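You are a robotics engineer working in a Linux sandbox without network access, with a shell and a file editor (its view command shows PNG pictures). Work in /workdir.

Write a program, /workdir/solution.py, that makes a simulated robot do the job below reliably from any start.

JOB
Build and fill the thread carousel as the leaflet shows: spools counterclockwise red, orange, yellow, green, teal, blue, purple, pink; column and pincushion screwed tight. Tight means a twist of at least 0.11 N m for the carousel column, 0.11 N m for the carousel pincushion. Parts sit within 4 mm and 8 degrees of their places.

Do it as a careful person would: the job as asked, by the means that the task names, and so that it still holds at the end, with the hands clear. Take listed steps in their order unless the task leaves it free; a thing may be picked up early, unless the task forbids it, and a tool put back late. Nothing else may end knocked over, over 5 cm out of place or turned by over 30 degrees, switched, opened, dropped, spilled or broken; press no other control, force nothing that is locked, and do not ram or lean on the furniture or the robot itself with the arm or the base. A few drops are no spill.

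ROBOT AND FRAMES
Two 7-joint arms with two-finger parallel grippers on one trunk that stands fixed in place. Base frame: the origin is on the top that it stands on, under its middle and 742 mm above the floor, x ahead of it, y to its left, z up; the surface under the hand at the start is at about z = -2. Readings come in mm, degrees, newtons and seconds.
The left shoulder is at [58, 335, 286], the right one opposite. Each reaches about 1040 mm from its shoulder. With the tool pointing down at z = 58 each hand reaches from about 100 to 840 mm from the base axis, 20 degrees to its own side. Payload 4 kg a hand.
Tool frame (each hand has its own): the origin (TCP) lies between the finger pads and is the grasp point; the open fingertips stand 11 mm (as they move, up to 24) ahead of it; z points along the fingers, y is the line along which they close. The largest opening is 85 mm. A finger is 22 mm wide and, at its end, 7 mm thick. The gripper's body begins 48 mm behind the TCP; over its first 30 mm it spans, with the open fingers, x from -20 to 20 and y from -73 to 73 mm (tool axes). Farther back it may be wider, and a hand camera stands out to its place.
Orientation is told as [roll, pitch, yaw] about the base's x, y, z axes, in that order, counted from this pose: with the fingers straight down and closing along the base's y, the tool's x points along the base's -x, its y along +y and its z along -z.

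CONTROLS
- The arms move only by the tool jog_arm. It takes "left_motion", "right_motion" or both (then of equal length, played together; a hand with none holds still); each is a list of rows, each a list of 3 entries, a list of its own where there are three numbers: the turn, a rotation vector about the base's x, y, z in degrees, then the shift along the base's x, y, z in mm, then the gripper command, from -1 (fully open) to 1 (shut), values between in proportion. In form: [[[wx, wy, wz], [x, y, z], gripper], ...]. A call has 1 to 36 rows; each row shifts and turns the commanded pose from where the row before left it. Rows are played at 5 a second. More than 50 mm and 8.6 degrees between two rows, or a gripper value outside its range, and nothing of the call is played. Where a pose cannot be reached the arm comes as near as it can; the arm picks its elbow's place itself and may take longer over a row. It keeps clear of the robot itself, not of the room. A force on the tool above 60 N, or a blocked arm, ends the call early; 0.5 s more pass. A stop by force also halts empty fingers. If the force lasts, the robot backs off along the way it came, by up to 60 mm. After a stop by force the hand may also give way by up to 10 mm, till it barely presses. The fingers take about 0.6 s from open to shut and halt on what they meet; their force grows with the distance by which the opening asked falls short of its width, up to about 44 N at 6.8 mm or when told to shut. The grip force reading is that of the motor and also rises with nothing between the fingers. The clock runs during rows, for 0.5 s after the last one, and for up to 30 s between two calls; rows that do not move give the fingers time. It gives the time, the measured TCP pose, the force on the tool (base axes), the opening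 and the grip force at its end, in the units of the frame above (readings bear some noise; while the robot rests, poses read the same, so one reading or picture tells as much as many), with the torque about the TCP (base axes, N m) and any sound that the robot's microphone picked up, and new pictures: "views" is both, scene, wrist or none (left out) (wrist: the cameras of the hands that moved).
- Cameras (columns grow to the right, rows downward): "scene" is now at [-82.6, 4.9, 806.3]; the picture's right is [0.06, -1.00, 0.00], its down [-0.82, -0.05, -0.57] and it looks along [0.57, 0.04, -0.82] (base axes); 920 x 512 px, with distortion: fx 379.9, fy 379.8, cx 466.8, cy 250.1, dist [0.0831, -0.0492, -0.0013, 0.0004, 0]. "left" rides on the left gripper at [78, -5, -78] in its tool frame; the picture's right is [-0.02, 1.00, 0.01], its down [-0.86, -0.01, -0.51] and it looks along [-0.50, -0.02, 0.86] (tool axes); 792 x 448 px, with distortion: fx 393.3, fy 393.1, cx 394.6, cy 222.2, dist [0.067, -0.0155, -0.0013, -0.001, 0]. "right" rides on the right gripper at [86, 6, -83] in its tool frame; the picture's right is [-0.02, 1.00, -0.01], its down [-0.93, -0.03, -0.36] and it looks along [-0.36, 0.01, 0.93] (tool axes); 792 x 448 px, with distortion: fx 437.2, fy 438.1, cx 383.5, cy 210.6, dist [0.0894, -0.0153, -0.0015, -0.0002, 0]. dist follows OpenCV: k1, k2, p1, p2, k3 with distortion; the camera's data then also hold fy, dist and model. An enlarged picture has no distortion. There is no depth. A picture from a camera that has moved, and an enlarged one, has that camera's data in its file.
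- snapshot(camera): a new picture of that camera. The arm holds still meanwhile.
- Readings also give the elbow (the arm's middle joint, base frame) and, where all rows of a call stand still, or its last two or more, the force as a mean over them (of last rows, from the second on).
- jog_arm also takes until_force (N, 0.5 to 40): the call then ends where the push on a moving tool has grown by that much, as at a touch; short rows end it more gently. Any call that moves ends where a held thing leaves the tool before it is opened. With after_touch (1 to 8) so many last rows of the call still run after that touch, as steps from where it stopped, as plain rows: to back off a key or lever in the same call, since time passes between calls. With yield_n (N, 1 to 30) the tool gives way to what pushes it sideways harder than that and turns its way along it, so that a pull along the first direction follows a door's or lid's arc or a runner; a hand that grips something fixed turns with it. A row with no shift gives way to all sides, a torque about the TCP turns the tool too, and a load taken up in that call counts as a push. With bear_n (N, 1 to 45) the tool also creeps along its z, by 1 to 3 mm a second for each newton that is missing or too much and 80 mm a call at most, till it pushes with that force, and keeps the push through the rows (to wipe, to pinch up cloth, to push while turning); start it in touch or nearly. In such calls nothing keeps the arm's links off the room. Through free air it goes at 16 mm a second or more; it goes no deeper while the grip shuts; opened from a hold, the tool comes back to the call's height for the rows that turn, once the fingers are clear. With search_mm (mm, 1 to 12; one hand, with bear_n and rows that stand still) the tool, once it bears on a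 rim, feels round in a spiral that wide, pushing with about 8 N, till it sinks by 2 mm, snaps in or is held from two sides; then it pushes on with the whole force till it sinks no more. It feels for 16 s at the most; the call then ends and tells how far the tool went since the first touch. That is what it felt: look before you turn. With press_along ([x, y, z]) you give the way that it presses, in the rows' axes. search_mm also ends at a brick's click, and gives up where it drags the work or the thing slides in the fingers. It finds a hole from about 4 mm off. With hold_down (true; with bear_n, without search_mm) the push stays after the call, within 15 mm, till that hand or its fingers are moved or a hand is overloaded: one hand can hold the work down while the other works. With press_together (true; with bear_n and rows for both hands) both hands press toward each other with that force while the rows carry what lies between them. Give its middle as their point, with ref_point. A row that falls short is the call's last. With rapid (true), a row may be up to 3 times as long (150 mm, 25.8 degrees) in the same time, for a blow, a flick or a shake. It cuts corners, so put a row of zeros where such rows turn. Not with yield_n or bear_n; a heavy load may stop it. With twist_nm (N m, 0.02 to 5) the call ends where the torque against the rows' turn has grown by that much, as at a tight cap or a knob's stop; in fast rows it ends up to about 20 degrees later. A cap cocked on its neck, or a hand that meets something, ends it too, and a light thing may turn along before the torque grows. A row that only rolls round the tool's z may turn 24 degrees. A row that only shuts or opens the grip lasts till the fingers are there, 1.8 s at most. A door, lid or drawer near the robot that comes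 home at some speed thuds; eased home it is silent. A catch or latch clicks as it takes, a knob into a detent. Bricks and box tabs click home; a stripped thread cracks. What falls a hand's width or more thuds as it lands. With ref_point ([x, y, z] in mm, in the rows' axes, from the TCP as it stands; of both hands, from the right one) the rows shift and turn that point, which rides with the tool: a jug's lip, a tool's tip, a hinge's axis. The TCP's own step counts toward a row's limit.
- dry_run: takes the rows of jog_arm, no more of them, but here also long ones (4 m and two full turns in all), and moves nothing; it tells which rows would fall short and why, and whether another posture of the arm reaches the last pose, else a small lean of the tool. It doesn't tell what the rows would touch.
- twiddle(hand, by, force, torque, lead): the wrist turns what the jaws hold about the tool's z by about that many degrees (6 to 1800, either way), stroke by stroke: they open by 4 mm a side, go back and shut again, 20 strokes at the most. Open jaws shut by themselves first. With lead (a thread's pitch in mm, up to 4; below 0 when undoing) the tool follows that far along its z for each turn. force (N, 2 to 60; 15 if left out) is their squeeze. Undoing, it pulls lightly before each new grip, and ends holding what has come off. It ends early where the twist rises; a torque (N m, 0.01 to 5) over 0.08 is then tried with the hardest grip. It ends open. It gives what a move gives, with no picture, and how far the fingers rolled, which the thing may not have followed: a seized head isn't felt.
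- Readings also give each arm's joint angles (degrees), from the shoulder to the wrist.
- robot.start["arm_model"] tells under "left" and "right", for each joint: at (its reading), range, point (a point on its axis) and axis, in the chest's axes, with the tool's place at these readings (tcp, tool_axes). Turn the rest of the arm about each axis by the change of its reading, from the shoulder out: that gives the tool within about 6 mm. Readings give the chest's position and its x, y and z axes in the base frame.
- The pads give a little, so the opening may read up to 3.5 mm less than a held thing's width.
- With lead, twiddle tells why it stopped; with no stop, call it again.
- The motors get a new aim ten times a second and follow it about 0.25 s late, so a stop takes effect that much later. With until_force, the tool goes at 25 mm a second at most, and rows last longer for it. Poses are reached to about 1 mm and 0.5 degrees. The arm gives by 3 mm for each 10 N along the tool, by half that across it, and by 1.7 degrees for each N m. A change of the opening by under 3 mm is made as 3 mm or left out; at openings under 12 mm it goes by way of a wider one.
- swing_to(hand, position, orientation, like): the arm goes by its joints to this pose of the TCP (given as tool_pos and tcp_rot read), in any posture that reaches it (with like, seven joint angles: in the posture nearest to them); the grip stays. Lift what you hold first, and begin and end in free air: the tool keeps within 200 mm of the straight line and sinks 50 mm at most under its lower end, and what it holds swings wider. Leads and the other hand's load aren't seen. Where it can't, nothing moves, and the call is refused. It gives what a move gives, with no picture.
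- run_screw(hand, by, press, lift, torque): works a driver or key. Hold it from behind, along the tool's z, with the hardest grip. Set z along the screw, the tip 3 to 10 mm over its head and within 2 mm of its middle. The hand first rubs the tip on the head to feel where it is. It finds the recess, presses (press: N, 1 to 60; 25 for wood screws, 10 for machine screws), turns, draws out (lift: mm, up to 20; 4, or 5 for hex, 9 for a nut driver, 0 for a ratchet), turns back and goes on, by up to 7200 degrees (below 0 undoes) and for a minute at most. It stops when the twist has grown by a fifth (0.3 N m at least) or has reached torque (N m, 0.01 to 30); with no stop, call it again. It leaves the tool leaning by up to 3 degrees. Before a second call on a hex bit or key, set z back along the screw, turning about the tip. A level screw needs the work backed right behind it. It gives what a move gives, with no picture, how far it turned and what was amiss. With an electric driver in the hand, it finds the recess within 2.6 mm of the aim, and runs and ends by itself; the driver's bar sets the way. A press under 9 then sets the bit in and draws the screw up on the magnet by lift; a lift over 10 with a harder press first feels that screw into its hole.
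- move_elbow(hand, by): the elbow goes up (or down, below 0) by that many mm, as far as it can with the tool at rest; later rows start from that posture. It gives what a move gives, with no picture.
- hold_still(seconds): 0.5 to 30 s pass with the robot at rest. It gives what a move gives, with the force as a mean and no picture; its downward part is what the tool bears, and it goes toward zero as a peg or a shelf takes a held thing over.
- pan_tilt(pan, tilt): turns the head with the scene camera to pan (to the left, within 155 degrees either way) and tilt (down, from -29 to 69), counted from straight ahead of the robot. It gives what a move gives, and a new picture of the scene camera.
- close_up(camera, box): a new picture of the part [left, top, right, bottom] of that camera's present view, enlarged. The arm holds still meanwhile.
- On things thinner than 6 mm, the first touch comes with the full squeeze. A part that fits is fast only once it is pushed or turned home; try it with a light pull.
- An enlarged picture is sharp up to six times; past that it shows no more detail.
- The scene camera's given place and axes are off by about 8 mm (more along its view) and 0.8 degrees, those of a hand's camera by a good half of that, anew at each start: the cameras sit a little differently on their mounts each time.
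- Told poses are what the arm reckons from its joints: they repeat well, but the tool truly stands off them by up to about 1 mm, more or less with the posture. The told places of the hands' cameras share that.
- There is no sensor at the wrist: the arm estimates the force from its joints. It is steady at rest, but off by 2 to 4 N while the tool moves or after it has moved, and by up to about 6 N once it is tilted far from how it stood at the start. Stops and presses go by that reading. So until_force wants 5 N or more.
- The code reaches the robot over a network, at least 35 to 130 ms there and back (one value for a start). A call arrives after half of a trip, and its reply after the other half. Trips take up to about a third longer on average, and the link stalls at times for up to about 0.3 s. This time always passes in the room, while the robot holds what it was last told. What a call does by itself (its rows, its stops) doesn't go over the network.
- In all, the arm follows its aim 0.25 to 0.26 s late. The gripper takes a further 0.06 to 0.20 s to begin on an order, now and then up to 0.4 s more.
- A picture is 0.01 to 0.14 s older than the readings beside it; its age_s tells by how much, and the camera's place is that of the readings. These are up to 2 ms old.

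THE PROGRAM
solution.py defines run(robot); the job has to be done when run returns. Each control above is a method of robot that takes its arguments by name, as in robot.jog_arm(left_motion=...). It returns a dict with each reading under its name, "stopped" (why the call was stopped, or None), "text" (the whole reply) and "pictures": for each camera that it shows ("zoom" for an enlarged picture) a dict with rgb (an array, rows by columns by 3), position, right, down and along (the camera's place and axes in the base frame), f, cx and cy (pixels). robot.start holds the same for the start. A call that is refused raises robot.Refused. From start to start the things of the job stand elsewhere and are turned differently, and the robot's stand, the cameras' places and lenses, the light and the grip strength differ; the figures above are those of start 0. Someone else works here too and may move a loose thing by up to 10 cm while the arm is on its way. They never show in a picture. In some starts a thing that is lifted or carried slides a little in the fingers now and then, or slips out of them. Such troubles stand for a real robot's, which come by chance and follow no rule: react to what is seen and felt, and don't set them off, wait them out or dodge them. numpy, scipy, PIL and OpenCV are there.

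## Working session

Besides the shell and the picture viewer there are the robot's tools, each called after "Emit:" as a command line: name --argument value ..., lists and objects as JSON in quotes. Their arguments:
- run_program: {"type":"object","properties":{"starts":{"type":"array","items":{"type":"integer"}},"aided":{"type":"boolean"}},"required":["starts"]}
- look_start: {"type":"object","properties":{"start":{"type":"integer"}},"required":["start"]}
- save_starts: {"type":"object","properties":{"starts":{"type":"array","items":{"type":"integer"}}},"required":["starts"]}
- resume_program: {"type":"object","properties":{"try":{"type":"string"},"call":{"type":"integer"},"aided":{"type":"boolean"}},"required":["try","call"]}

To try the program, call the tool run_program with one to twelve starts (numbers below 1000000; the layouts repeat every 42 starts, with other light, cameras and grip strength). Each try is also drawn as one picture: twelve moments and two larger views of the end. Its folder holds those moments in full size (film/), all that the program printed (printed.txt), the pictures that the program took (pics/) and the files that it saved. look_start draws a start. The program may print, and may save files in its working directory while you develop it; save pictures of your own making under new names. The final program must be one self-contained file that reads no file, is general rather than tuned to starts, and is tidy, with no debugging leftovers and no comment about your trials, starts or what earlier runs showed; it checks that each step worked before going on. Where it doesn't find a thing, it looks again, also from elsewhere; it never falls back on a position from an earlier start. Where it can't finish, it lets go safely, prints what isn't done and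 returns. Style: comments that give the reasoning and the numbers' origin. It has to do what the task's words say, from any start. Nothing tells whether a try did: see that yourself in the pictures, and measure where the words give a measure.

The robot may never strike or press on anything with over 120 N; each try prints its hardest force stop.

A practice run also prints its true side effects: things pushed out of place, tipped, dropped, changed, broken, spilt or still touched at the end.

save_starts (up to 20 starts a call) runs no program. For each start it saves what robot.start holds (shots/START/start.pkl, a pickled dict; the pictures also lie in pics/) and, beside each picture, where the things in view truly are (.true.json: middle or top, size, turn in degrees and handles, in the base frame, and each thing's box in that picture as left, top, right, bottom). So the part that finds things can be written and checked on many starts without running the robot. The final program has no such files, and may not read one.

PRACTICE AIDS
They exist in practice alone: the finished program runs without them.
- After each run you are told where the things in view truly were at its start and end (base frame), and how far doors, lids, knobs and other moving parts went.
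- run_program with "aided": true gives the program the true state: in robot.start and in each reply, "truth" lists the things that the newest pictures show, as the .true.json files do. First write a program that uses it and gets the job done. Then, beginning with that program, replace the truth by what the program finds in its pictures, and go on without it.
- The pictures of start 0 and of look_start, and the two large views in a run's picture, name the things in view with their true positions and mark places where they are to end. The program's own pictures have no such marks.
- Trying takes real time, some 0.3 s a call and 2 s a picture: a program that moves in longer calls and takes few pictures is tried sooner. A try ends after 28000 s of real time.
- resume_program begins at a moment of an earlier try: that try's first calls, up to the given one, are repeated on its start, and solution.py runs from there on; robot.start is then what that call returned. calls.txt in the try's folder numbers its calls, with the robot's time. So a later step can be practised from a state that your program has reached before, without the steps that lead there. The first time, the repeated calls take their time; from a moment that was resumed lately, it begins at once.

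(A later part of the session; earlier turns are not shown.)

```bash
cd /workdir && cat src/50_bench* src/60_plan*
```

```text
# ---------------------------------------------------------------- the bench

class Part:
    """A shape at a pose. Spools also have a colour."""

    def __init__(self, shape, pose, colour=None):
        self.shape, self.pose, self.colour = shape, pose, colour

    def __str__(self):
        return f"{self.colour} {self.shape.name}" if self.colour else self.shape.name

    @property
    def middle(self):
        return self.pose.out(self.shape.middle)

    @property
    def skin(self):
        return self.pose.out(self.shape.skin)

    @property
    def lowest(self):
        return self.pose.p[2] + self.shape.lowest(self.pose.R)

    def hides(self, points, eye):
        return self.shape.hides(self.pose.into(points), self.pose.into(eye))

    def distance(self, points):
        """How far the points are from the cylinder round this part; below 0 inside it."""
        own = self.pose.into(points) - self.shape.middle
        return outside(np.stack([norm(own[..., :2]) - self.shape.radius,
                                 np.abs(own[..., 2]) - self.shape.height / 2], -1))


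def outside(excess):
    """The signed distance from a box, given by how much each coordinate lies beyond it."""
    return norm(np.maximum(excess, 0)) + np.minimum(excess.max(-1), 0)


def clearance(tool, boxes, parts, least=30.0):
    """The least distance of the hand from these parts, if it is under `least`."""
    centres, halves = boxes.mean(1), np.ptp(boxes, axis=1) / 2
    for part in parts:
        near = outside(np.abs(tool.into(part.middle) - centres) - halves) < part.shape.reach + least
        if least > -3 and near.any():
            points = tool.into(part.skin)
            low, high = boxes[near, 0].min(0) - least, boxes[near, 1].max(0) + least
            points = points[((points > low) & (points < high)).all(1)]
            least = outside(np.abs(points[:, None] - centres[near]) - halves[near]).min(initial=least)
    return least


def gap(part, parts, least=30.0):
    """The least distance of one part from these others, if it is under `least`."""
    near = [other for other in parts if part.distance(other.middle) < other.shape.reach + least]
    return min([least] + [max(part.distance(other.skin).min(), other.distance(part.skin).min()) for other in near])


class Bench:
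    """What is known of the work place. `built` is the carousel so far, base first.
    `loose` is None until the other parts have been looked for. `missed` lists parts that seemed
    to be there but did not stand a close look, and `balked` the tool poses of grasps that failed."""

    def __init__(self, mat, easel, base):
        self.mat, self.easel, self.built, self.loose = mat, easel, [base], None
        self.missed, self.balked = [], []

    @property
    def parts(self):
        return self.built + (self.loose or [])

    def besides(self, *parts):
        return [part for part in self.parts if part not in parts]

    def off_mat(self, points):
        return outside(np.abs(self.mat.pose.into(points)[..., :2]) - MAT_HALF)

    def floor(self, points):
        """The height of the mat or the table under the points. The mat's edge is known to 1.5 mm."""
        return self.mat.pose.p[2] - MAT_THICKNESS * (self.off_mat(points) > 1.5)

    def raised(self, part):
        """Whether the part lies on another one."""
        return bool(part.lowest > self.mat.pose.p[2] + 5)

    def roofed(self, part):
        """Whether the part is under the large turntable's rim."""
        apart = [norm((part.middle - other.middle)[:2]) for other in self.built if other.shape is LARGE]
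        return not self.raised(part) and min(apart, default=np.inf) < LARGE.radius + 3

    def sunk(self, part):
        """Whether the part would be inside the mat, as when the mat's corner is taken for it."""
        return ((self.off_mat(part.skin) < -4) & (part.skin[:, 2] < self.mat.pose.p[2] - 5)).any()

    def levels(self, part):
        """The heights on which a part seen about here may rest. On the carousel, hub and pins may prop it up."""
        return part.lowest + np.arange(0, 22, 7) if self.raised(part) else set(self.floor(ball(part.middle, 30)))

    def off_easel(self, points):
        x, y, z = np.moveaxis(self.easel.pose.into(points), -1, 0)
        return outside(np.stack([0.866 * x + 0.5 * z - 3, np.abs(y) - EASEL_HALF, z - EASEL_HEIGHT], -1))

    def headroom(self, points):
        """The least distance of the points from mat, table and easel, and from parts not yet seen."""
        unseen = COLUMN.height if self.loose is None else 0.0
        return min((points[:, 2] - self.floor(points)).min() - unseen, self.off_easel(points).min() - 3)

    def room(self, tool, boxes):
        """The least distance of the hand from mat, table and easel."""
        return clearance(tool, boxes, [self.mat, self.easel], min(30.0, self.headroom(tool.out(corners(boxes)))))

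    def orient(self, part, before=None):
        """Of two like ends, the top is the upper one. On a lying part it is the one that
        was the top `before`, or else the outer one, as on a part that toppled off the mat."""
        axis = part.pose.axis
        hint = axis @ before.axis if before else self.off_mat(part.middle + axis) - self.off_mat(part.middle)
        if part.shape.reversible and axis[2] + 0.4 * hint < 0:
            part.pose = part.pose @ Pose(UP * part.shape.height, DOWN)

    def cells(self):
        """The mat and the table round it in six overlapping boxes, each by its corners."""
        return [self.mat.pose.out(corners(np.array([[x - 135, y - 195, -10], [x + 135, y + 195, 20]])))
                for y in (310, 0, -310) for x in (-100, 100)]


# ---------------------------------------------------------------- planning

# Where the pads take each part: its width there, the height of the spot on its axis that lies
# between them, and how far the fingertips go past that spot. The column's tip stays 3 mm off the palm.
HOLDS = {RING: (34, 6, 3.5), LARGE: (36, 20, 8), SPOOL: (31, 24, 8), COLUMN: (26, 43, 6), SMALL: (36, 19, 7),
         BOBBIN: (21, 6, 3.5), THIMBLE: (19, 11, 6), COLLAR: (22, 8, 5), CUSHION: (46, 11, 8)}
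MOST_LEAN = 53.0                   # degrees; beyond this the hand comes down to the mat
SHOVE, SHOVE_OPENING = 42.0, 50.0  # mm: brings a part out from under the rim, and lets the fingers pass it


def width_of(shape, held):
    """The width between the pads of a part that has this pose in the tool frame."""
    return shape.height if abs(held.axis[1]) > 0.9 else HOLDS[shape][0]


def held_straight(shape):
    """The pose in the tool frame of a part that is held along its axis."""
    width, spot, depth = HOLDS[shape]
    return Pose(UP * (spot - depth + tip_reach(width)), DOWN)


def rests(arm, shape, held):
    """The poses, on a floor at the origin, in which a part held like this can be let go so that it ends
    on its foot. If the hand needs the room, it may be tilted up to 25 degrees short of toppling."""
    back = -held.inverse().axis
    most = np.clip(np.degrees(np.arctan2(2 * shape.radius, shape.height)) - 25, 0, angle(back, UP))
    hand = corners(arm.boxes(width_of(shape, held)))
    poses = [resting(shape, turn(unit(swing(back, UP)) * tilt)) for tilt in (0, most / 2, most)]
    return [pose for pose in poses if angle(pose.R @ back, UP) < MOST_LEAN
            and (pose @ held.inverse()).out(hand)[:, 2].min() > 1.0]


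def resting(shape, R):
    return Pose(UP * (0.3 - shape.lowest(R)) - (R @ shape.middle) * [1, 1, 0], R)


def grips(arm, part, tight):
    """Tool poses that would hold the part, each with a cost. A grip along its axis costs under 10,
    a slanted one from which it can be stood up under 30; with the rest it can only be laid elsewhere."""
    shape = part.shape
    _, spot, depth = HOLDS[shape]
    tilt = part.pose.tilt if part.pose.tilt > 3 else 0.0
    R = turn(UP * bearing(part.pose.axis)) @ turn([0, tilt, 0])
    frames = [Pose(part.pose.out(UP * spot) - R[:, 2] * spot, R @ turn(UP * roll)) for roll in range(0, 360, 10)]
    slants = [0] + [sign * s for s in (10, 20, 30, 38, 45, 52, 60, 75, 90, 105, 120, 135) for sign in (1, -1)]
    holds = [(slant, Pose(UP * spot, turn([0, slant, 0]) @ DOWN)) for slant in slants]
    if shape.height < WIDEST - 20:  # a part that has rolled up against something is still free at its ends
        holds += [(150, Pose(shape.middle, turn([side, 0, 0]))) for side in (90, -90)]
    offsets = itertools.product((0, 3, -3, 6, -6) if tilt or tight else [0], (0, 1.5, 3, 5))
    for (aside, shallow), (slant, hold) in itertools.product(offsets, holds):
        grip = hold @ Pose([aside, 0, depth - shallow - tip_reach(width_of(shape, hold.inverse()))])
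        tools = [tool for tool in (frame @ grip for frame in frames) if -tool.R[2, 2] > np.cos(np.radians(MOST_LEAN))
                 and abs(tool.R[2, 1]) < (0.1 if slant and not tight else 0.6)]
        if tools and shallow < depth:
            upright = abs(slant) < 150 and rests(arm, shape, grip.inverse())
            cost = (0 if not slant else 10 + (abs(slant) + upright[0].tilt) / 10 if upright
                    else 30 + abs(abs(slant) - 90) / 10)
            yield from ((cost + abs(aside) / 3 + shallow / 2 + 2 * abs(tool.R[2, 1]), tool) for tool in tools)


def plan_grasp(arm, part, bench, others, tight=False):
    """The cheapest grip that the arm reaches with room to come in: cost, tool pose and opening, or None."""
    # Roomy first: (extra cost, gap beside each pad, distance from other parts).
    # In a `tight` place the fingers may just brush by: their boxes are up to 2 mm too thick.
    margins = [(0, 7, 6.0), (1, 5, 3.0), (3, 3, 1.0)] + [(25, 2, 0.0), (50, 1.7, -2.0)] * tight
    options = []
    for cost, tool in grips(arm, part, tight):
        ease = min(arm.ease(tool), arm.ease(tool.shifted(-50 * tool.axis)))
        if ease > 0.2:
            cost += 1.5 * max(1.5 - ease, 0) + abs(arm.posture(tool)[3]) / 200
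            cost += 2.5 * sum(norm(tool.p - old.p) < 10 and abs(tool.R[:, 1] @ old.R[:, 1]) > 0.85
                              and angle(tool.axis, old.axis) < 12 for old in bench.balked)
            options += [(cost + extra, tool, play, spare) for extra, play, spare in margins]
    for cost, tool, play, spare in sorted(options, key=lambda option: option[0]):
        width = width_of(part.shape, tool.inverse() @ part.pose)
        boxes = arm.boxes(width + 2 * play)
        if bench.room(tool, finger_boxes(width)) > 0.8 and all(
                bench.room(pose, boxes) > 0.8 and clearance(pose, boxes, others, abs(spare) + 1) > spare
                and clearance(pose, boxes, [part], 2.0) > 1.5
                for pose in (tool.shifted(-back * tool.axis) for back in (0, 12, 28, 50))):
            return cost, tool, width + 2 * play
    return None


def free_spots(part, bench):
    """Places on the mat for this part, the roomiest and nearest first."""
    half = MAT_HALF - min(part.shape.reach + 15, 60)
    spots = bench.mat.pose.out([(x, y, 0) for x in np.linspace(-half[0], half[0], 9)
                                for y in np.linspace(-half[1], half[1], 25)])
    free = np.min([norm((spots - other.middle)[:, :2]) - other.shape.radius for other in bench.besides(part)], 0)
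    free = np.minimum(free, norm((spots - bench.built[0].pose.p)[:, :2]) - LARGE.radius - 35) - part.shape.radius
    order = np.argsort(0.06 * norm(spots - part.middle) - np.minimum(free, 55))
    return spots[order][free[order] > 15]


def plan_rest(arm, bench, next_arms):
    """Where to put the held part down so that one of `next_arms` can take it better: standing if the grip
    allows that, else lying the right way for it, else just as it hangs. Gives the tool pose and opening."""
    part, shape = arm.load, arm.load.shape
    others, opening = bench.besides(part), width_of(shape, arm.held) + 16
    boxes = arm.boxes(opening)
    righting = swing(-arm.held.inverse().axis, UP)
    lying, hanging = resting(shape, turn(unit(righting) * 90)), resting(shape, turn(righting))
    hanging = hanging.shifted(UP * max(tip_reach(0) + 1 - (hanging @ arm.held.inverse()).p[2], 0))
    for rest in rests(arm, shape, arm.held) + [lying, hanging]:
        turned = [Pose(R=turn(UP * yaw)) @ rest @ arm.held.inverse() for yaw in range(0, 360, 20)]
        for spot in free_spots(part, bench)[:60]:
            for tool in sorted((tool.shifted(spot) for tool in turned), key=arm.strain):
                if all(arm.ease(at) > 0.5 and bench.room(at, boxes) > 0.5 and clearance(at, boxes, others, 9.0) > 8
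                       for at in (tool, tool.shifted(UP * 40), tool.shifted(-50 * tool.axis))):
                    grasps = (plan_grasp(hand, Part(shape, tool @ arm.held), bench, others) for hand in next_arms)
                    if rest is hanging or any(grasp and grasp[0] < (30 if rest is lying else 10) for grasp in grasps):
                        return tool, opening
                    if rest is not lying:
                        break
    raise Trouble(f"there is no room on the mat for the {part}")


def plan_shove(arm, bench, way):
    """The tool pose in which both fingertips touch the large turntable's rim, to slide the carousel
    in this direction, or None. One tip would glance off a rim that spins, and a higher push would tip it."""
    large = next(part for part in bench.built if part.shape is LARGE)
    there = Part(LARGE, large.pose.shifted(way * SHOVE))
    if bench.off_mat(there.middle) > -BASE.radius or bench.headroom(there.skin) < 15:
        return None
    touch = large.pose.p + UP * 4 - way * np.sqrt(LARGE.radius ** 2 - (SHOVE_OPENING / 2) ** 2)
    boxes, tools = arm.boxes(SHOVE_OPENING), []
    for lean, side in itertools.product((0.25, 0.5, 0.8), (1, -1)):
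        R = attitude(bearing(-side * way), unit(UP - lean * way))
        tool = Pose(touch - R @ [11 * side, 0, tip_reach(SHOVE_OPENING)], R)
        if clearance(tool.shifted(-5 * way), boxes, bench.built) > 3 and all(
                arm.ease(at) > 0.3 and clearance(at, boxes, bench.loose, bench.room(at, boxes)) > 1
                for at in (tool.shifted(way * s) for s in np.linspace(-10, SHOVE, 5))):
            tools.append(tool)
    return max(tools, key=arm.ease, default=None)


def margin(arm, tool, bench):
    """The least distance of the hand and its load from all else, up to 15 mm."""
    boxes, others = arm.boxes(arm.opening), bench.besides(arm.load)
    least = clearance(tool, boxes, others, min(15.0, bench.room(tool, boxes)))
    if arm.load and least > -3:
        carried = Part(arm.load.shape, tool @ arm.held)
        least = min(bench.headroom(carried.skin), gap(carried, others, least))
    return least


def plan_lift(arm, bench):
    """Where to lift a part just taken: straight up, unless it has to be drawn out from under something."""
    def worst(end):
        way = arm.way(arm.aim, end, 10.0) + [end.shifted(UP * z) for z in (15, 30, 50)]
        return min(-1.0, *(margin(arm, tool, bench) for tool in way))
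    return max((arm.aim.shifted(UP * 18 - arm.aim.axis * [out, out, 0]) for out in (0, 25, 50, 80)), key=worst)


def plan_route(arm, target, bench):
    """Corner poses from where the hand is to the target, over everything and no higher than need be:
    what slips out of the fingers should not fall far."""
    start = arm.aim
    ends = [(end, margin(arm, end, bench)) for end in (start, target)]
    ease = min(0.0, arm.ease(start), arm.ease(target)) - 0.3

    def free(tool, bend):
        # Near an end the way may be as narrow as it is there.
        wanted = min([14.0] + [least - 1.5 + 0.15 * norm((tool.p - end.p)[:2]) for end, least in ends])
        return arm.stretch(tool) > ease and arm.posture(tool)[2] > bend and margin(arm, tool, bench) >= wanted

    lowest = min(start.p[2], target.p[2])
    # A wrist that comes nearly straight may flip over, so ways that keep it bent come first.
    bent = min(22.0, arm.posture(start)[2] - 3, arm.posture(target)[2] - 3)
    for bend, height in itertools.product((bent, 0), np.arange(lowest, lowest + 400, 15.0)):
        route = [arm.drawn_in(end.shifted(UP * (height - end.p[2]))) for end in (start, target) if height > end.p[2]]
        route.append(target)
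        if all(free(tool, bend) for a, b in zip([start] + route, route) for tool in arm.way(a, b, 14.0)):
            return route
    raise Trouble(f"the {arm.side} hand has no free way to {target.p.round()}")


def plan_view(arm, bench, point, distance, twist, sideways, past):
    """A free, reachable tool pose that shows the point `past` these parts,
    as near to the one asked for as can be, or None."""
    out = unit((point - arm.shoulder) * [1, 1, 0])
    changes = itertools.product((0, 30, 70, 130), (0, 0.25, -0.25, 0.5, -0.5), (0, 35, -35, 80, -80))
    boxes = arm.boxes(arm.opening)
    for further, inward, more in sorted(changes, key=lambda c: c[0] / 60 + abs(c[1]) * 2 + abs(c[2]) / 50):
        tool = arm.view(point, distance + further, twist + more, unit(UP - inward * out + sideways * np.cross(UP, out)))
        if (arm.ease(tool) > 0.6 and clearance(tool, boxes, bench.parts, bench.room(tool, boxes)) > 15
                and not any(part.hides(point[None], tool.out(arm.eye.p)).any() for part in past)):
            return tool
    return None
```

```bash
cd /workdir && cat src/70_job* src/75_handle*
```

```text
# ---------------------------------------------------------------- the job

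# The leaflet's steps: the part, its colour, the part that it goes on, and where its foot sits on that.
STEPS = ([(RING, None, BASE, UP * 20), (LARGE, None, BASE, UP * 32)]
         + [(SPOOL, colour, LARGE, level(45 * i) * 68 + UP * 8) for i, colour in enumerate(COLOURS)]
         + [(COLUMN, None, BASE, UP * 63), (SMALL, None, COLUMN, UP * 50)]
         + [(BOBBIN, None, SMALL, level(b) * 44 + UP * 8) for b in (0, 120, 240)]
         + [(THIMBLE, None, SMALL, level(b) * 44 + UP * 8) for b in (60, 180, 300)]
         + [(COLLAR, None, COLUMN, UP * 78), (CUSHION, None, COLUMN, UP * 94)])
# How far over its seat a part's foot meets the tip of its pin.
ENTRY = {RING: 55, LARGE: 43, SPOOL: 32, COLUMN: 12, SMALL: 56, BOBBIN: 17, THIMBLE: 16, COLLAR: 28, CUSHION: 12}
SCREWED = (COLUMN, CUSHION)
THREAD = 5.5  # mm of a stud's 12 that hold; the rest is a plain lead-in


class Worker:
    """Moves the arms over the bench, and keeps what is known of it up to date."""

    def __init__(self, robot):
        self.robot = robot
        self.arms = [Arm(robot, "left"), Arm(robot, "right")]
        self.head = Camera(robot, "scene")
        self.pans = itertools.cycle((0, 25, -25, 0, 50, -50))
        self.bench = None
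        self.active = None
        self.ready = False

    def travel(self, arm, target):
        """One arm works at a time; the other waits beside the mat, out of the head's view."""
        if self.active is not arm:
            self.park()
            self.active = arm
        arm.move(*plan_route(arm, target, self.bench))

    def park(self):
        if arm := self.active:
            load = arm.load
            try:
                arm.go_home(*plan_route(arm, arm.home, self.bench))
            except Trouble:
                log("PARK", arm.joints, level=0) #DEV
                if load is not arm.load:
                    raise
                # A swing sinks 50 mm at most, so from over the easel it meets nothing.
                arm.loosen()
                arm.go(arm.aim.shifted(UP * (EASEL_HEIGHT + 130 - arm.aim.p[2])))
                arm.unwind()
            self.active = None

    def arm_for(self, point):
        """The nearer arm, unless only the other one gets over the point with ease."""
        def merit(arm):
            over = Pose(point + UP * 60, attitude(bearing(point - arm.shoulder) + 180))
            return min(arm.ease(over), 0.5), -norm(point - arm.shoulder)
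        return max(self.arms, key=merit)

    def look(self, arm, points, distance, twist=0.0, sideways=0.0, past=()):
        tool = plan_view(arm, self.bench, points.mean(0), distance, twist, sideways, past)
        if not tool:
            raise Trouble(f"the {arm.side} hand cannot look at {points.mean(0).round()}")
        self.travel(arm, tool)
        arm.raise_elbow()
        return arm.shoot(points)

    def set_bench(self, mat, easel, base):
        self.bench = Bench(mat, easel, base)
        for arm in self.arms:
            arm.ridge = easel.skin[easel.skin[:, 2] > EASEL_HEIGHT - 50][::6]

    def find_bench(self):
        """Finds base, mat and easel with the head alone, turning it further each time that this is tried.
        Gives its picture of them."""
        pan = next(self.pans)
        self.head.told = camera_pose(self.robot.pan_tilt(pan=pan, tilt=55)["pictures"]["scene"])
        base = find_large(self.head.shoot(ball(level(pan) * 450, 480) * [1, 1, 0]), BASE, MAT_THICKNESS)
        if base.score < 0.4:
            raise Trouble("the base is not in view")
        base = Part(BASE, Pose(base.pose.p))
        wide = self.head.shoot(ball(base.pose.p, 520) * [1, 1, 0])
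        self.set_bench(*find_furniture(wide, base.pose), base)
        return wide

    def get_ready(self):
        """Finds the work place, and works out how the three cameras truly sit."""
        for arm in self.arms:
            arm.go_home(arm.aim.shifted(UP * max(arm.home.p[2] - arm.aim.p[2], 0)))
            log(arm.side, arm.joints) #DEV
        wide = self.find_bench()
        base = self.bench.built[0]
        discs = [Part(shape, find_large(wide, shape, base.pose.p[2]).pose) for shape in (LARGE, SMALL)]
        closer = [self.head.shoot(ball(part.middle, part.shape.reach + 15)) for part in [base] + discs]
        seen = [(picture, relocate([picture], part, 8, 20)) for picture, part in zip(closer, [base] + discs)]
        sightings, furniture = [], [self.bench.mat, self.bench.easel]
        for arm in self.arms:
            before = base.pose
            self.calibrate_hand(arm, base)
            for part in discs + furniture:
                part.pose = part.pose.shifted(base.pose.p - before.p)
            for disc, sighting in zip(discs, seen[1:]):
                if self.arm_for(disc.middle) is arm and sighting[1].score > 0.35:
                    fit = relocate([self.look(arm, ball(disc.middle, disc.shape.reach + 25), 280)], disc, 25, 8)
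                    log(disc, fit.score, sighting[1].score, fit.pose.p) #DEV
                    if fit.score > 0.35:
                        sightings.append((*sighting, fit.pose))
        # The head's camera is set right by the large parts, where the hands have seen them.
        self.head.error = calibrate([(*seen[0], base.pose)] + sightings, Pose(), 0.01)[0]
        log("head", self.head.error.p) #DEV
        wide.eye = wide.told @ self.head.error
        self.set_bench(*(find_flat(wide, part.shape, [part.pose.spun(yaw) for yaw in range(-2, 3)])
                         for part in furniture), base)
        self.ready = True

    def calibrate_hand(self, arm, base):
        """The base, seen from six sides, gives both its own place and the camera's error."""
        views = [(-90, 250, 0), (-30, 230, -0.45), (0, 320, 0), (0, 230, 0), (30, 230, 0.45), (90, 250, 0)]
        for _ in range(3):
            pictures = [self.look(arm, ball(base.pose.out(UP * 25), 95), distance, twist, sideways)
                        for twist, distance, sideways in views]
            fits = [relocate([picture], base, 35, 25) for picture in pictures]
            error, place = arm.camera.error, base.pose
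            for _ in range(2):
                good = [(picture, fit, place) for picture, fit in zip(pictures, fits) if fit.score > 0.4]
                if len(good) < 5:
                    break
                error, shift, miss = calibrate(good, error, 50.0)
                place = place.shifted(shift)
                fits = [refine([picture], BASE, place, 1.0, 0.3, 0.5) for picture in pictures]
            else:
                log(arm.side, error.p, place.p, miss) #DEV
                if miss < 0.4:
                    arm.camera.error, base.pose = error, place
                    return
            fit = relocate([self.look(arm, ball(base.middle, 200), 380)], base, 120, 10)
            base.pose = Pose(fit.pose.p) if fit.score > 0.4 else base.pose
        raise Trouble(f"the {arm.side} camera's views of the base do not agree")

    @property
    def deck(self):
        """The topmost large part of the carousel. It shows best where the axis and the pins are."""
        return [part for part in self.bench.built if part.shape.radius > 30][-1]

    def on_deck(self):
        """The deck, all that stands on it, and the round parts on its axis."""
        deck = self.deck
        return [part for part in self.bench.built if part is deck or not part.shape.period and (
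            deck.pose.into(part.pose.p)[2] > 0 or norm(deck.pose.into(part.pose.p)[:2]) < 10)]

    def seat(self, index):
        """The pose in which this step's part belongs."""
        _, _, host, offset = STEPS[index]
        return next(part for part in self.bench.built if part.shape is host).pose @ Pose(offset)

    def sight(self, pictures, span=10, maybe_hidden=False):
        """Finds the carousel anew: it may have been shifted, and its turntables spin."""
        bench, deck = self.bench, self.deck
        # The deck is fitted as one body with all that stands on it and with the spindle.
        whole = self.on_deck()
        shape = deck.shape.carrying([(part.shape, deck.pose.into(part.pose.p)) for part in whole if part is not deck])
        priors = dict(others=bench.besides(*whole), tilt=0.7, height=1.0)
        before = Pose(deck.pose.p + UP * (bench.mat.pose.p[2] - bench.built[0].pose.p[2]),
                      turn(UP * bearing(deck.pose.R[:, 0])))
        fit = locate(pictures, shape, [before], span, 1.0, **priors)
        if shape.period and fit.pin_score < 0.3:
            log(f"   pins {fit.pin_score:.2f}", level=2) #DEV
            yaws = np.arange(-shape.period / 2, shape.period / 2, 1.5)
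            spun = locate(pictures, shape, [fit.pose.spun(yaw) for yaw in yaws], 2, 1.0, **priors)
            if spun.pin_score > max(0.2, 1.4 * fit.pin_score):
                fit = spun
                fit.pose = self.count_pins(pictures, spun.pose, whole, priors["others"])
        log(f"   sight {deck} {fit.score:.2f} pins {fit.pin_score:.2f} shift {fit.pose.p - deck.pose.p} spin {wrap(bearing(fit.pose.R[:, 0]) - bearing(deck.pose.R[:, 0])):.1f} tilt {fit.pose.tilt:.1f}", level=2) #DEV
        keep_all("sight", pictures, bench, fit=(deck.shape.name, fit.pose.p, fit.pose.R)) #DEV
        if fit.score < 0.28:
            if maybe_hidden:
                return
            raise Trouble("the carousel is not where it was")
        shift, motion = fit.pose.p - deck.pose.p, fit.pose @ deck.pose.inverse()
        for part in bench.built:
            part.pose = motion @ part.pose if part in whole else part.pose.shifted(shift)

    def count_pins(self, pictures, pose, whole, others):
        """A turntable that spun may have gone on by whole pins: the least such turn with fewest loads amiss."""
        def amiss(pose):
            fits = [refine(pictures, part.shape, pose @ self.deck.pose.inverse() @ part.pose, 1.0, 1.0, 0.5, others)
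                    for part in whole]
            return sum(fit.length > 60 and fit.score < 0.25 for fit in fits)
        yaws = sorted(wrap(np.arange(0, 360, self.deck.shape.period)), key=abs)
        return min(map(pose.spun, yaws), key=amiss)

    def survey(self):
        """Finds all loose parts, in the head's pictures and in those of a hand from the other side."""
        bench = self.bench
        wanted = [step[0] for step in STEPS[len(bench.built) - 1:]]
        discs, rest = [shape for shape in wanted if shape.period], [shape for shape in wanted if not shape.period]
        bench.loose = None
        self.park()
        pictures = [self.head.shoot(cell) for cell in bench.cells()]
        wide = self.head.shoot(np.vstack(bench.cells()))
        for twist, faintest in ((0, 0.4), (70, 0.3), (-70, 0.1)):
            for cell in bench.cells():
                arm = self.arm_for(cell.mean(0))
                if arm.opening < WIDEST - 5:
                    arm.jaws(WIDEST)
                # At first the picture's long side runs along the mat.
                along = wrap(-2 * bearing((cell.mean(0) - arm.shoulder) @ bench.mat.pose.R)) / 2
                pictures.append(self.look(arm, cell, 310, along + twist))
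            # What has fallen may lie on the carousel or under its rim.
            around = ball(self.deck.pose.p * [1, 1, 0.6], 125)
            pictures += [self.look(self.arm_for(around[0]), around, 290, twist / 2 + side, sideways)
                         for side, sideways in ((-90, -0.2), (90, 0.2))]
            self.sight(pictures[-2:], maybe_hidden=True)
            found = list(find_turntables(wide, pictures, discs, bench.mat.pose.p[2]))
            found += find_parts(pictures, rest, bench, bench.built + found, faintest)
            if len(found) == len(wanted):
                break
        else:
            # Perhaps it was a close look that erred.
            bench.missed.clear()
        bench.loose = found
        for part in found:
            bench.orient(part)
        name_colours(pictures, bench)
        log("survey", len(found), "/", len(wanted), len(pictures), "; ".join(f"{p} {p.middle.round()} t{p.pose.tilt:.0f} e{evidence(p.fit):.1f}" for p in found if hasattr(p, 'fit') and (p.pose.tilt > 3 or evidence(p.fit) < .8 or bench.raised(p))), "margin", min([(round(p.margin), p.colour) for p in found if p.colour], default=0)) #DEV
        keep_all("survey", [wide] + pictures, bench) #DEV


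class Handler(Worker):
    """Takes parts up, whatever way they lie."""

    def inspect(self, arm, part):
        """A close look at a part and its neighbours: anything may have been moved since the survey."""
        bench, shape = self.bench, part.shape
        plain = part.pose.tilt < 3 and bench.off_mat(part.middle) < -shape.radius / 2 and not bench.raised(part)
        past = () if bench.raised(part) or bench.roofed(part) else bench.built
        views = [(170 + shape.reach, 30 * side, 0.3 * side, past) for side in ([0] if plain else [-1, 1])]
        if not all(plan_view(arm, bench, part.middle, *view) for view in views):
            arm = self.arm_for(part.middle)
        pictures = [self.look(arm, ball(part.middle, shape.reach + 40), *view) for view in views]
        others, picture = bench.besides(part) + [bench.mat], pictures[-1]
        fit = locate(pictures[::-1], shape, [part.pose], 10, 1.0, others=others, tilt=10.0, height=2.0)
        if not shape.period:
            fit = settle(picture, pictures, shape, fit.pose, bench, others)
            if not plain or evidence(fit) < 0.6:
                anew = identify(picture, picture.project(part.middle), part.lowest, pictures, [shape], bench, others)
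                fit = max(fit, anew, key=evidence)
        log(f"inspect {part} {fit.score:.2f} moved {fit.pose.out(shape.middle) - part.middle} tilt {fit.pose.tilt:.0f}", level=2) #DEV
        keep_all(f"inspect {part}", pictures, bench, fit=(shape.name, fit.pose.p, fit.pose.R)) #DEV
        # A like part nearby is not this one. In the hand's shadow a faint fit will do, if it is on the spot.
        moved = norm(fit.pose.out(shape.middle) - part.middle)
        if not (moved < 15 and evidence(fit) > 0.2 or moved < 2.5 and fit.score > 0.28):
            bench.missed.append(part)
            raise Trouble(f"the {part} is not where it was")
        before, part.pose = part.pose, fit.pose
        bench.orient(part, before)

    def choose(self, parts, able, tight=False):
        """The arm, the part and the grasp that cost least and stand a close look, or None.
        An arm that is not among the `able` ones would have to pass the part on."""
        parts = [part for part in parts if tight or not self.bench.roofed(part)]
        for _ in range(3):
            pairs = [(max(grasp[0], 12 * (arm not in able)) + 1.5 * (arm is not self.active)
                      + norm(part.middle - arm.shoulder) / 150, arm, part) for part in parts for arm in self.arms
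                     if (grasp := plan_grasp(arm, part, self.bench, self.bench.besides(part), tight))]
            if not pairs:
                break
            _, arm, part = min(pairs, key=lambda pair: pair[0])
            self.inspect(arm, part)
            if grasp := plan_grasp(arm, part, self.bench, self.bench.besides(part), tight):
                return arm, part, grasp
        return None

    def pick(self, arm, part, grasp):
        """Takes the part and lifts it. Tells whether it is held along its axis."""
        bench, shape = self.bench, part.shape
        _, tool, opening = grasp
        arm.jaws(opening)
        back = tip_reach(opening) - tool.into(part.skin)[:, 2].min() + 14
        self.travel(arm, tool.shifted(-back * tool.axis))
        # A last look, from just above it.
        picture = arm.shoot(ball(part.middle, shape.reach + 12))
        fit = locate([picture], shape, [part.pose], 8, 0.8, others=bench.besides(part), tilt=1.0, height=0.3)
        moved = fit.pose.out(shape.middle) - part.middle
        log(f"pick {part} {arm.side} cost {grasp[0]:.1f} open {opening} score {fit.score:.2f} moved {moved}", level=2) #DEV
        keep_all(f"pick {part}", [picture], bench, fit=(shape.name, fit.pose.p, fit.pose.R)) #DEV
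        if fit.score < 0.25 or norm(moved) > 4:
            raise Trouble(f"the {part} is not where it was")
        tool, part.pose = tool.shifted(moved), part.pose.shifted(moved)
        if arm.feel(tool) > 2.5:
            log(f"   short {arm.tool.p - tool.p} F {arm.force}", level=2) #DEV
            bench.balked.append(tool)
            arm.move(arm.aim.shifted(-back * tool.axis))
            raise Trouble(f"the fingers met something on the way to the {part}")
        arm.jaws(0)
        log(f"   grip {arm.opening} at {arm.tool.p - tool.p} F {arm.force}", level=2) #DEV
        # The pads give, so the opening reads up to 3.5 mm under the width.
        if not -5.5 < arm.opening - width_of(shape, tool.inverse() @ part.pose) < 3:
            bench.balked.append(tool)
            arm.jaws(opening)
            arm.move(arm.aim.shifted(-back * tool.axis))
            raise Trouble(f"the fingers did not close on the {part}")
        arm.take(part)
        arm.move(plan_lift(arm, bench), stride=8.0)
        return angle(arm.held.axis, -UP) < 6

    def gauge(self, arm):
        """Sees how the part sits in the fingers, where it may have slid or swung."""
        part = arm.load
        picture = arm.shoot(ball(part.middle, part.shape.reach + 8))
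        # The pads hold it in their middle.
        centred = part.pose.shifted(-arm.tool.R[:, 1] * arm.tool.into(part.middle)[1])
        guesses = [centred.turned(arm.tool.R[:, 1] * swung, part.middle).shifted(UP * slid)
                   for swung in (0, -6, 6, -14, 14) for slid in (0, -3, 3, -7, -12, -18)]
        fit = refine([picture], part.shape, centred, 1.5, tilt=4.0, height=2.0)
        shifted = locate([picture], part.shape, guesses, 6, 0.7, 4, tilt=8.0, height=4.0)
        if shifted.score > 1.15 * fit.score:
            fit = shifted
        held = arm.tool.inverse() @ fit.pose
        log(f"   gauge {fit.score:.2f} foot {held.p} change {held.p - arm.held.p} lean {swing(-UP, held.axis)[:2]}", level=2) #DEV
        keep_all(f"gauge {part}", [picture], self.bench, fit=(part.shape.name, fit.pose.p, fit.pose.R), tool=(arm.tool.p, arm.tool.R)) #DEV
        if fit.score > 0.25:
            arm.held, part.pose = held, fit.pose

    def let_go(self, arm, opening):
        """Opens the fingers and draws them back until they are clear of the part."""
        part, arm.load = arm.load, None
        arm.jaws(opening)
        back = tip_reach(opening) - arm.tool.into(part.skin)[:, 2].min() + 16
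        arm.move(arm.aim.shifted(-back * arm.aim.axis), stride=12.0)

    def put_down(self, arm, next_arms):
        """Sets the held part on the mat, where one of `next_arms` can take it."""
        if not arm.slack:
            self.gauge(arm)
        tool, opening = plan_rest(arm, self.bench, next_arms)
        log(f"put down {arm.load} at {(tool @ arm.held).p} tilt {(tool @ arm.held).tilt:.0f} tool {tool.axis}") #DEV
        self.travel(arm, tool.shifted(UP * 16))
        arm.feel(tool.shifted(-UP * arm.slack))
        arm.load.pose = tool @ arm.held
        log(f"   at {arm.tool.p - tool.p} F {arm.force} joints {arm.joints}", level=2) #DEV
        self.let_go(arm, opening)

    def set_aside(self, part, tight=False):
        """Moves the part to a free place. Tells whether there was room to take it."""
        if chosen := self.choose([part], self.arms, tight):
            self.pick(*chosen)
            self.put_down(chosen[0], self.arms)
        return bool(chosen)

    def clear_round_base(self):
        """What would be left under the large turntable's rim, or too close beside it, is moved out first.
        Beside the finished carousel it is the hand's body that needs the room, no longer just a finger."""
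        for part in list(self.bench.loose):
            apart = norm((part.middle - self.deck.middle)[:2]) - LARGE.radius
            needed = max(part.shape.radius + 6, 32 if part.shape in (SPOOL, COLUMN) else 50)
            if apart < needed and part.shape is not LARGE and not self.set_aside(part):
                self.make_room(part)
                if not self.set_aside(part, tight=True):
                    raise Trouble(f"the {part} is hemmed in")

    def make_room(self, part):
        """Moves what keeps the hands from this part: a loose neighbour, or else the carousel.
        Tells whether anything was moved."""
        bench = self.bench
        if not bench.roofed(part) and any(plan_grasp(arm, part, bench, bench.built) for arm in self.arms):
            neighbours = sorted(set(bench.loose) - {part}, key=lambda other: part.distance(other.skin).min())
            return any(self.set_aside(other) for other in neighbours[:3])
        if self.deck.shape.period and not bench.raised(part) and gap(part, bench.built, 70.0) < 70:
            for aside, arm in itertools.product((0, 30, -30, 60, -60, 90, -90), self.arms):
                way = level(bearing(self.deck.middle - part.middle) + aside)
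                if tool := plan_shove(arm, bench, way):
                    return self.shove(arm, tool, way)
        return False

    def shove(self, arm, tool, way):
        """Slides the carousel along the mat, or first moves what is in its way."""
        there = self.deck.middle + way * SHOVE
        for part in self.bench.loose:
            if (part.middle - there) @ way > 0 and norm((part.skin - there)[:, :2]).min() < LARGE.radius + 22:
                return self.set_aside(part)
        arm.jaws(SHOVE_OPENING)
        self.travel(arm, tool.shifted(UP * 30 - way * 10))
        if arm.feel(tool.shifted(-way * 10)) > 2.5:
            raise Trouble("the fingers met something on the way to the carousel's rim")
        # The carousel slides at about 10 N; three times that means that it has met something.
        arm.go(tool.shifted(way * SHOVE), stride=6.0, until_force=30)
        moved = way * max((arm.tool.p - tool.p) @ way, 0)
        log(f"SHOVE {moved} F {arm.force}") #DEV
        for part in self.bench.built:
            part.pose = part.pose.shifted(moved)
        arm.move(arm.aim.shifted(UP * 10 - way * 15), stride=8.0)
        self.sight([self.look(arm, ball(self.deck.middle, self.deck.shape.reach + 20), 250)], 25)
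        return True
```

```bash
cd /workdir && cat src/80_build* src/22_dims*
```

```text
class Builder(Handler):
    """Puts the carousel together. `in_hand` is the part last taken for seating, until it is seen to sit."""

    in_hand = None
    patience = 7

    @property
    def steps_done(self):
        return len(self.bench.built) - 1 if self.bench else 0

    def plan_mount(self, arm, part, seat, held):
        """The tool pose that seats a part held like this, and the opening for letting go, or None."""
        others, shape, width = self.bench.besides(part), part.shape, HOLDS[part.shape][0]
        best, most = None, -np.inf
        for yaw, play in itertools.product(range(0, 360, 10), (5, 3.5)):
            tool = Pose(seat.p, turn(UP * yaw)) @ held.inverse()
            ease = min(arm.ease(tool), arm.ease(tool.shifted(UP * (ENTRY[shape] + 15))))
            if ease > 0:
                boxes = arm.boxes(width + 2 * play)
                free = clearance(tool, boxes, others, min(7.0, self.bench.room(tool, boxes)))
                merit = free + play + 2 * min(ease, 1.5) - arm.strain(tool) / 2
                if free > 1 and merit > most:
                    best, most = (tool, width + 2 * play), merit
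        return best

    def able(self, part, seat):
        """The arms that could bring the part to this seat, the nearer one first."""
        return [arm for arm in sorted(self.arms, key=lambda arm: norm(seat.p - arm.shoulder))
                if self.plan_mount(arm, part, seat, held_straight(part.shape))]

    def straddle(self, part, higher):
        """Brings open fingers round a part on the carousel's axis, that much higher than
        where they held it at first. Gives the arm and its opening."""
        arm = self.arm_for(part.middle)
        own = self.deck.pose.inverse() @ part.pose
        self.sight([self.look(arm, ball(self.deck.middle, self.deck.shape.reach), 240, twist) for twist in (-50, 50)])
        part.pose = self.deck.pose @ own
        plan = self.plan_mount(arm, part, part.pose.shifted(UP * higher), held_straight(part.shape))
        if not plan:
            raise Trouble(f"the {part} is out of reach")
        tool, opening = plan
        arm.jaws(opening)
        self.travel(arm, tool.shifted(UP * 80))
        if arm.feel(tool) > 2.5:
            raise Trouble(f"the fingers met something on the way to the {part}")
        arm.take(part)
        return arm, opening

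    def spin_deck(self):
        """Turns the upper turntable on by its hub, which brings its far pins within reach."""
        deck = self.deck
        arm, opening = self.straddle(deck, 7)
        riders = [(part, deck.pose.inverse() @ part.pose) for part in self.on_deck()]
        arm.jaws(0)
        arm.roll(-38)
        log(f"SPIN {arm.opening} F {arm.force}") #DEV
        for part, own in riders:
            part.pose = deck.pose @ own
        self.let_go(arm, opening)

    def slip_on(self, arm, index):
        """Lowers the held part over its pin. Gives the opening for letting go."""
        part, shape = arm.load, arm.load.shape
        entry = ENTRY[shape]
        for attempt in range(4):
            plan = self.plan_mount(arm, part, self.seat(index), arm.held)
            if not plan:
                raise Trouble(f"the {arm.side} hand cannot seat the {part}")
            tool, opening = plan
            if shape.period:
                self.travel(arm, tool.shifted(UP * (entry + 12)))
            else:
                # Held a little aside, the part leaves the pin in view. One camera sees both, so its errors cancel.
                self.travel(arm, tool.shifted(UP * (entry + 15) - tool.R[:, 0] * (shape.radius + 2)))
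                self.sight([arm.shoot(ball(self.deck.middle, self.deck.shape.radius))])
            self.gauge(arm)
            upright = part.pose.turned(swing(part.pose.axis, UP), part.pose.p)
            tool = Pose(self.seat(index).p, upright.R) @ arm.held.inverse()
            self.travel(arm, tool.shifted(UP * (entry + 9)))
            arm.trim(tool.shifted(UP * (entry + 3)))
            log(f"   over {arm.tool.p - tool.p} F {arm.force}", level=2) #DEV
            # A screwed part stops where its thread begins.
            end = tool.p[2] + THREAD * (shape in SCREWED)
            arm.feel(arm.aim.shifted(UP * (end - arm.tool.p[2])), slow=7.0)
            log(f"   down {arm.tool.p - tool.p} F {arm.force}", level=2) #DEV
            # Feeling round for the hole would drag a turntable along, so a pin gets a second look first.
            if arm.tool.p[2] - end > 3 and (attempt or not STEPS[index][2].period):
                arm.play([arm.aim] * 3, bear_n=8, search_mm=3)
                arm.feel(arm.aim.shifted(UP * (end - arm.tool.p[2])))
                log(f"SEARCH {part} {arm.tool.p - tool.p}") #DEV
            if arm.tool.p[2] - end < 3:
                return opening
            log(f"JAM {part} {arm.tool.p[2] - end:.1f}") #DEV
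            arm.move(arm.aim.shifted(UP * (tool.p[2] + entry + 10 - arm.tool.p[2])), stride=8.0)
        raise Trouble(f"the {part} does not go on")

    def is_seated(self, arm, part, index, twists=(None, 60, -60), proud=0.0):
        """Whether the part is on its seat, or at most `proud` mm over it. Looks from
        where the hand is (twist None) and if need be from elsewhere."""
        points = np.vstack([ball(self.deck.middle, self.deck.shape.radius),
                            ball(self.seat(index).out(part.shape.middle), part.shape.reach)])
        for twist in twists:
            picture = arm.shoot(points) if twist is None else self.look(arm, points, 230, twist)
            if not part.shape.period:
                self.sight([picture])
            seat = self.seat(index)
            guesses = [Pose(seat.p + UP * z, turn(UP * bearing(part.pose.R[:, 0]))) for z in {0.0, proud}]
            fit = locate([picture], part.shape, guesses, 3, 0.8, others=self.bench.built, tilt=5.0, height=2.0)
            log(f"   seated {fit.score:.2f} off {fit.pose.p - seat.p} tilt {fit.pose.tilt:.1f}", level=2) #DEV
            keep_all("seated", [picture], self.bench, fit=(part.shape.name, fit.pose.p, fit.pose.R)) #DEV
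            if fit.score > 0.3 and norm(fit.pose.p - seat.p) < 3.5 + proud and fit.pose.tilt < 6:
                part.pose = seat.spun(bearing(fit.pose.R[:, 0] @ seat.R))
                return True
        return False

    def fetch(self, index):
        """Gets a part for this step into a hand that can seat it, setting it up or passing it on as need be."""
        shape, colour, host, _ = STEPS[index]
        parts = [part for part in self.bench.loose if (part.shape, part.colour) == (shape, colour)]
        if not parts:
            raise Trouble(f"no {Part(shape, None, colour)} is in view")
        # One that has fallen onto the carousel would be in the way of its fellows.
        parts = list(filter(self.bench.raised, parts)) or parts
        for _ in range(12):
            if not (able := self.able(parts[0], self.seat(index))):
                if not host.period:
                    raise Trouble("the carousel is out of reach")
                self.spin_deck()
                continue
            chosen = self.choose(parts, able)
            if not chosen and self.make_room(parts[0]):
                continue
            if not (chosen := chosen or self.choose(parts, able, tight=True)):
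                raise Trouble(f"the {parts[0]} is hemmed in")
            arm, part, _ = chosen
            if shape.period:
                # A turntable in the hand hides the spindle, so the hand looks at that first.
                points = ball(self.deck.middle, self.deck.shape.reach)
                self.sight([self.look(arm, points, 260, twist) for twist in (-70, 70)],
                           maybe_hidden=gap(part, self.bench.built) < 3)
            if self.pick(*chosen) and arm in able:
                return arm
            self.put_down(arm, able)
        raise Trouble(f"no hand gets the {shape.name} to its seat")

    def screw(self, arm):
        """Turns the part down its thread from where that begins, and tries how tight it is."""
        part, lowest = arm.load, arm.tool.p[2] - THREAD - 1
        for _ in range(4):
            stopped = arm.twiddle(360 * (THREAD / PITCH + 1))
            # The measured twist has to be over the mark by three times its noise. Where the pads creep
            # it reads too low; then the part is tight if it stops a second go at once.
            if any(arm.twist(degrees) > TIGHT + 0.15 for degrees in (4, 12, 22)) or stopped and arm.twiddle(60):
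                return
            # A thread that has not caught leaves the part where it was, and the fingers too low on it.
            if not stopped and arm.tool.p[2] < lowest:
                arm.move(arm.aim.shifted(UP * THREAD))
        raise Trouble(f"the {part} does not come tight")

    def screw_again(self, part, index):
        """Takes hold of a part that was left standing on its stud, and screws it tight."""
        part.pose = self.seat(index)
        arm, opening = self.straddle(part, THREAD)
        self.screw(arm)
        self.let_go(arm, opening)

    def do_step(self, index):
        if STEPS[index][0] is LARGE:
            self.clear_round_base()
        arm = self.fetch(index)
        part = self.in_hand = arm.load
        opening = self.slip_on(arm, index)
        if part.shape in SCREWED:
            checkpoint(self, "screw") #DEV
            self.screw(arm)
        self.let_go(arm, opening)
        if not self.is_seated(arm, part, index):
            raise Trouble(f"the {part} is not on its seat")
        self.tick_off(part)

    def tick_off(self, part):
        self.bench.loose.remove(part)
        self.bench.built.append(part)
        self.in_hand = None

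    def back_off(self):
        """Draws the working hand straight out of wherever it is, and parks it. Gives it if it still holds a part."""
        if arm := self.active:
            if arm.grip < 1:
                arm.load = None
            if arm.tool.p[2] < arm.home.p[2]:
                arm.go(arm.aim.shifted(75 * (UP if arm.load else -arm.aim.axis)), stride=10.0)
            self.park()
        return next((arm for arm in self.arms if arm.load), None)

    def take_stock(self, index):
        """After trouble nothing is taken for granted: frees the hand, and finds the carousel and all parts anew."""
        holder = self.back_off()
        wide = self.head.shoot(ball(self.deck.middle, 220))
        part, near = None if holder else self.in_hand, self.arm_for(self.deck.middle)
        # A turntable that got onto its spindle hides the deck under it.
        seated = part and part.shape.period and self.is_seated(near, part, index, [0])
        if not seated:
            self.sight([wide], 130, maybe_hidden=True)
        if holder:
            self.travel(holder, holder.home)
            self.put_down(holder, self.arms)
        elif part and (seated or self.is_seated(near, part, index, [0, 60], THREAD * (part.shape in SCREWED))):
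            if part.shape in SCREWED:
                self.screw_again(part, index)
            if self.is_seated(self.active, part, index, [0, 60, -60]):
                return self.tick_off(part)
        self.in_hand = None
        self.survey()

    def build(self):
        """Works through the steps. Each gets several tries."""
        failures = 0
        while self.steps_done < len(STEPS):
            try:
                if not self.ready:
                    self.get_ready()
                    self.survey()
                elif failures:
                    self.take_stock(self.steps_done)
                checkpoint(self, self.steps_done) #DEV
                if self.steps_done < len(STEPS):
                    self.do_step(self.steps_done)
                failures = 0
            except Exception as trouble:  # also a refused call, or a fit that breaks down on an odd picture
                log("TROUBLE", trouble, level=1) #DEV
                isinstance(trouble, Trouble) or log("Error", traceback.format_exc()[-600:], level=0) #DEV
                checkpoint(self, "trouble") #DEV
                failures += 1
                if failures > self.patience:
                    return self.give_up(trouble)
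        self.park()

    def empty_hand(self):
        for arm in self.arms:
            if arm.load:
                self.put_down(arm, self.arms)

    def give_up(self, reason):
        """Sets down what is in hand, takes the hands away and tells what is left to do."""
        for action in (self.back_off, self.empty_hand, self.park):
            try:
                action()
            except (Trouble, self.robot.Refused) as trouble:
                print(f"While clearing the hands: {trouble}.")
        left = [str(Part(shape, None, colour)) for shape, colour, _, _ in STEPS[self.steps_done:]]
        print(f"Stopped because {reason}. Not yet on the carousel: {', '.join(left)}.")

# Sizes in mm, measured on the parts with calibrated hand cameras.
BORE = 5.3
BASE = Shape("base", [(0, 0), (70, 0, 0.3), (70, 10), (66, 14, 0), (58, 15), (54, 20), (5, 20, 0.3), *stud(75)])
RING = Shape("bearing ring", [(BORE, 0, 0.5), (16, 0, 0.5), (17, 1), (17, 11), (16, 12, 0.5), (BORE, 12)],
             reversible=True)
LARGE = Shape("large turntable",
              [(BORE, 0, 0.3), (89, 0, 0), (90, 1, 0.4), (90, 7), (89, 8, 0.6), (20, 8, 0.2), (18, 10, 0),
               (18, 29), (17, 30, 0.6), (BORE, 30, 2)],
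              circle_of([(2.9, 8, 0.4), (2.9, 38.8, 0.7), (1.75, 40, 0.7), (0, 40)], 68, range(0, 360, 45)),
              period=45)
SPOOL = Shape("spool", [(3.3, 0), (4.55, -0.1), (12.4, -0.1), (15, 0, 0.7), (15.5, 1, 0.4), (15.5, 3, 0.7),
                        (14.4, 4.6, 0.5), (14.4, 39.4, 0.5), (15.5, 41, 0.7), (15.5, 43, 0.4), (15, 44, 0.7),
                        (12.4, 44.1), (4.55, 44.1), (3.3, 44)], reversible=True)
COLUMN = Shape("column", [(4, 0), (12, 0, 0.3), (13, 1, 0.7), (13, 18, 0.1), (11.3, 20, 0), (13, 22, 0.5),
                          (13, 49), (12, 50, 0.7), (5, 50, 0.5), *stud(106)])
SMALL = Shape("small turntable",
              [(BORE, 0, 0.3), (59, 0, 0), (60, 1, 0.4), (60, 7), (59, 8, 0.6), (20, 8, 0.2), (18, 10, 0),
               (18, 27), (17, 28, 0.6), (BORE, 28, 2)],
              circle_of([(2.7, 8, 0.4), (2.7, 24, 0.7), (1.7, 25, 0.7), (0, 25)], 44, (0, 120, 240))
              + circle_of([(6.2, 8, 0.4), (6.2, 22), (4.2, 24, 0.7), (0, 24)], 44, (60, 180, 300)),
              period=120)
BOBBIN = Shape("bobbin", [(3, 0), (10.5, 0), (10.5, 1, 0.5), (9.7, 1, 0.4), (9.7, 11, 0.4), (10.5, 11, 0.5),
                          (10.5, 12), (3, 12)], reversible=True)
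THIMBLE = Shape("thimble", [(7, 0), (10.1, 0, 0.7), (10.2, 2.2, 0.7), (9.4, 2.8, 0), (9, 17.1, 0),
                            (7.45, 20.8, 0.7), (0, 22)])
COLLAR = Shape("collar", [(BORE, 0), (10, 0, 0.7), (11, 1), (11, 15), (10, 16, 0.7), (BORE, 16)], reversible=True)
CUSHION = Shape("pincushion", [(4, 0), (21.2, 0, 0.3), (22.2, 1), (22.2, 15, 0.7), (21.2, 16, 0.5), (19, 16, 0),
                               (23.9, 22.5, 0), (22.4, 29, 0), (16.8, 34, 0), (9, 36.2, 0), (0, 36.2)])
# The heights of the faces that are wide enough for a fallen part to stay on.
TOPS = {BASE: 20, LARGE: 8, SPOOL: 44, SMALL: 8}

# The mat lies on the table; its grey field has a border of 6 mm.
MAT_HALF, MAT_THICKNESS = np.array([145.0, 380.0]), 10.0
MAT = Slab("mat", MAT_HALF, 6.0)
# The leaflet leans back by 30 degrees on its easel; the origin is under its lower edge.
EASEL_HALF, EASEL_HEIGHT = 212.0, 266.0
EASEL = Wire("easel", [(0, 212, 4), (-152, 212, 266), (-152, -212, 266), (0, -212, 4), (0, 212, 4)],
             [(-80, 212, 3), (-192, 212, 3), (-192, -212, 3), (-80, -212, 3)])
```

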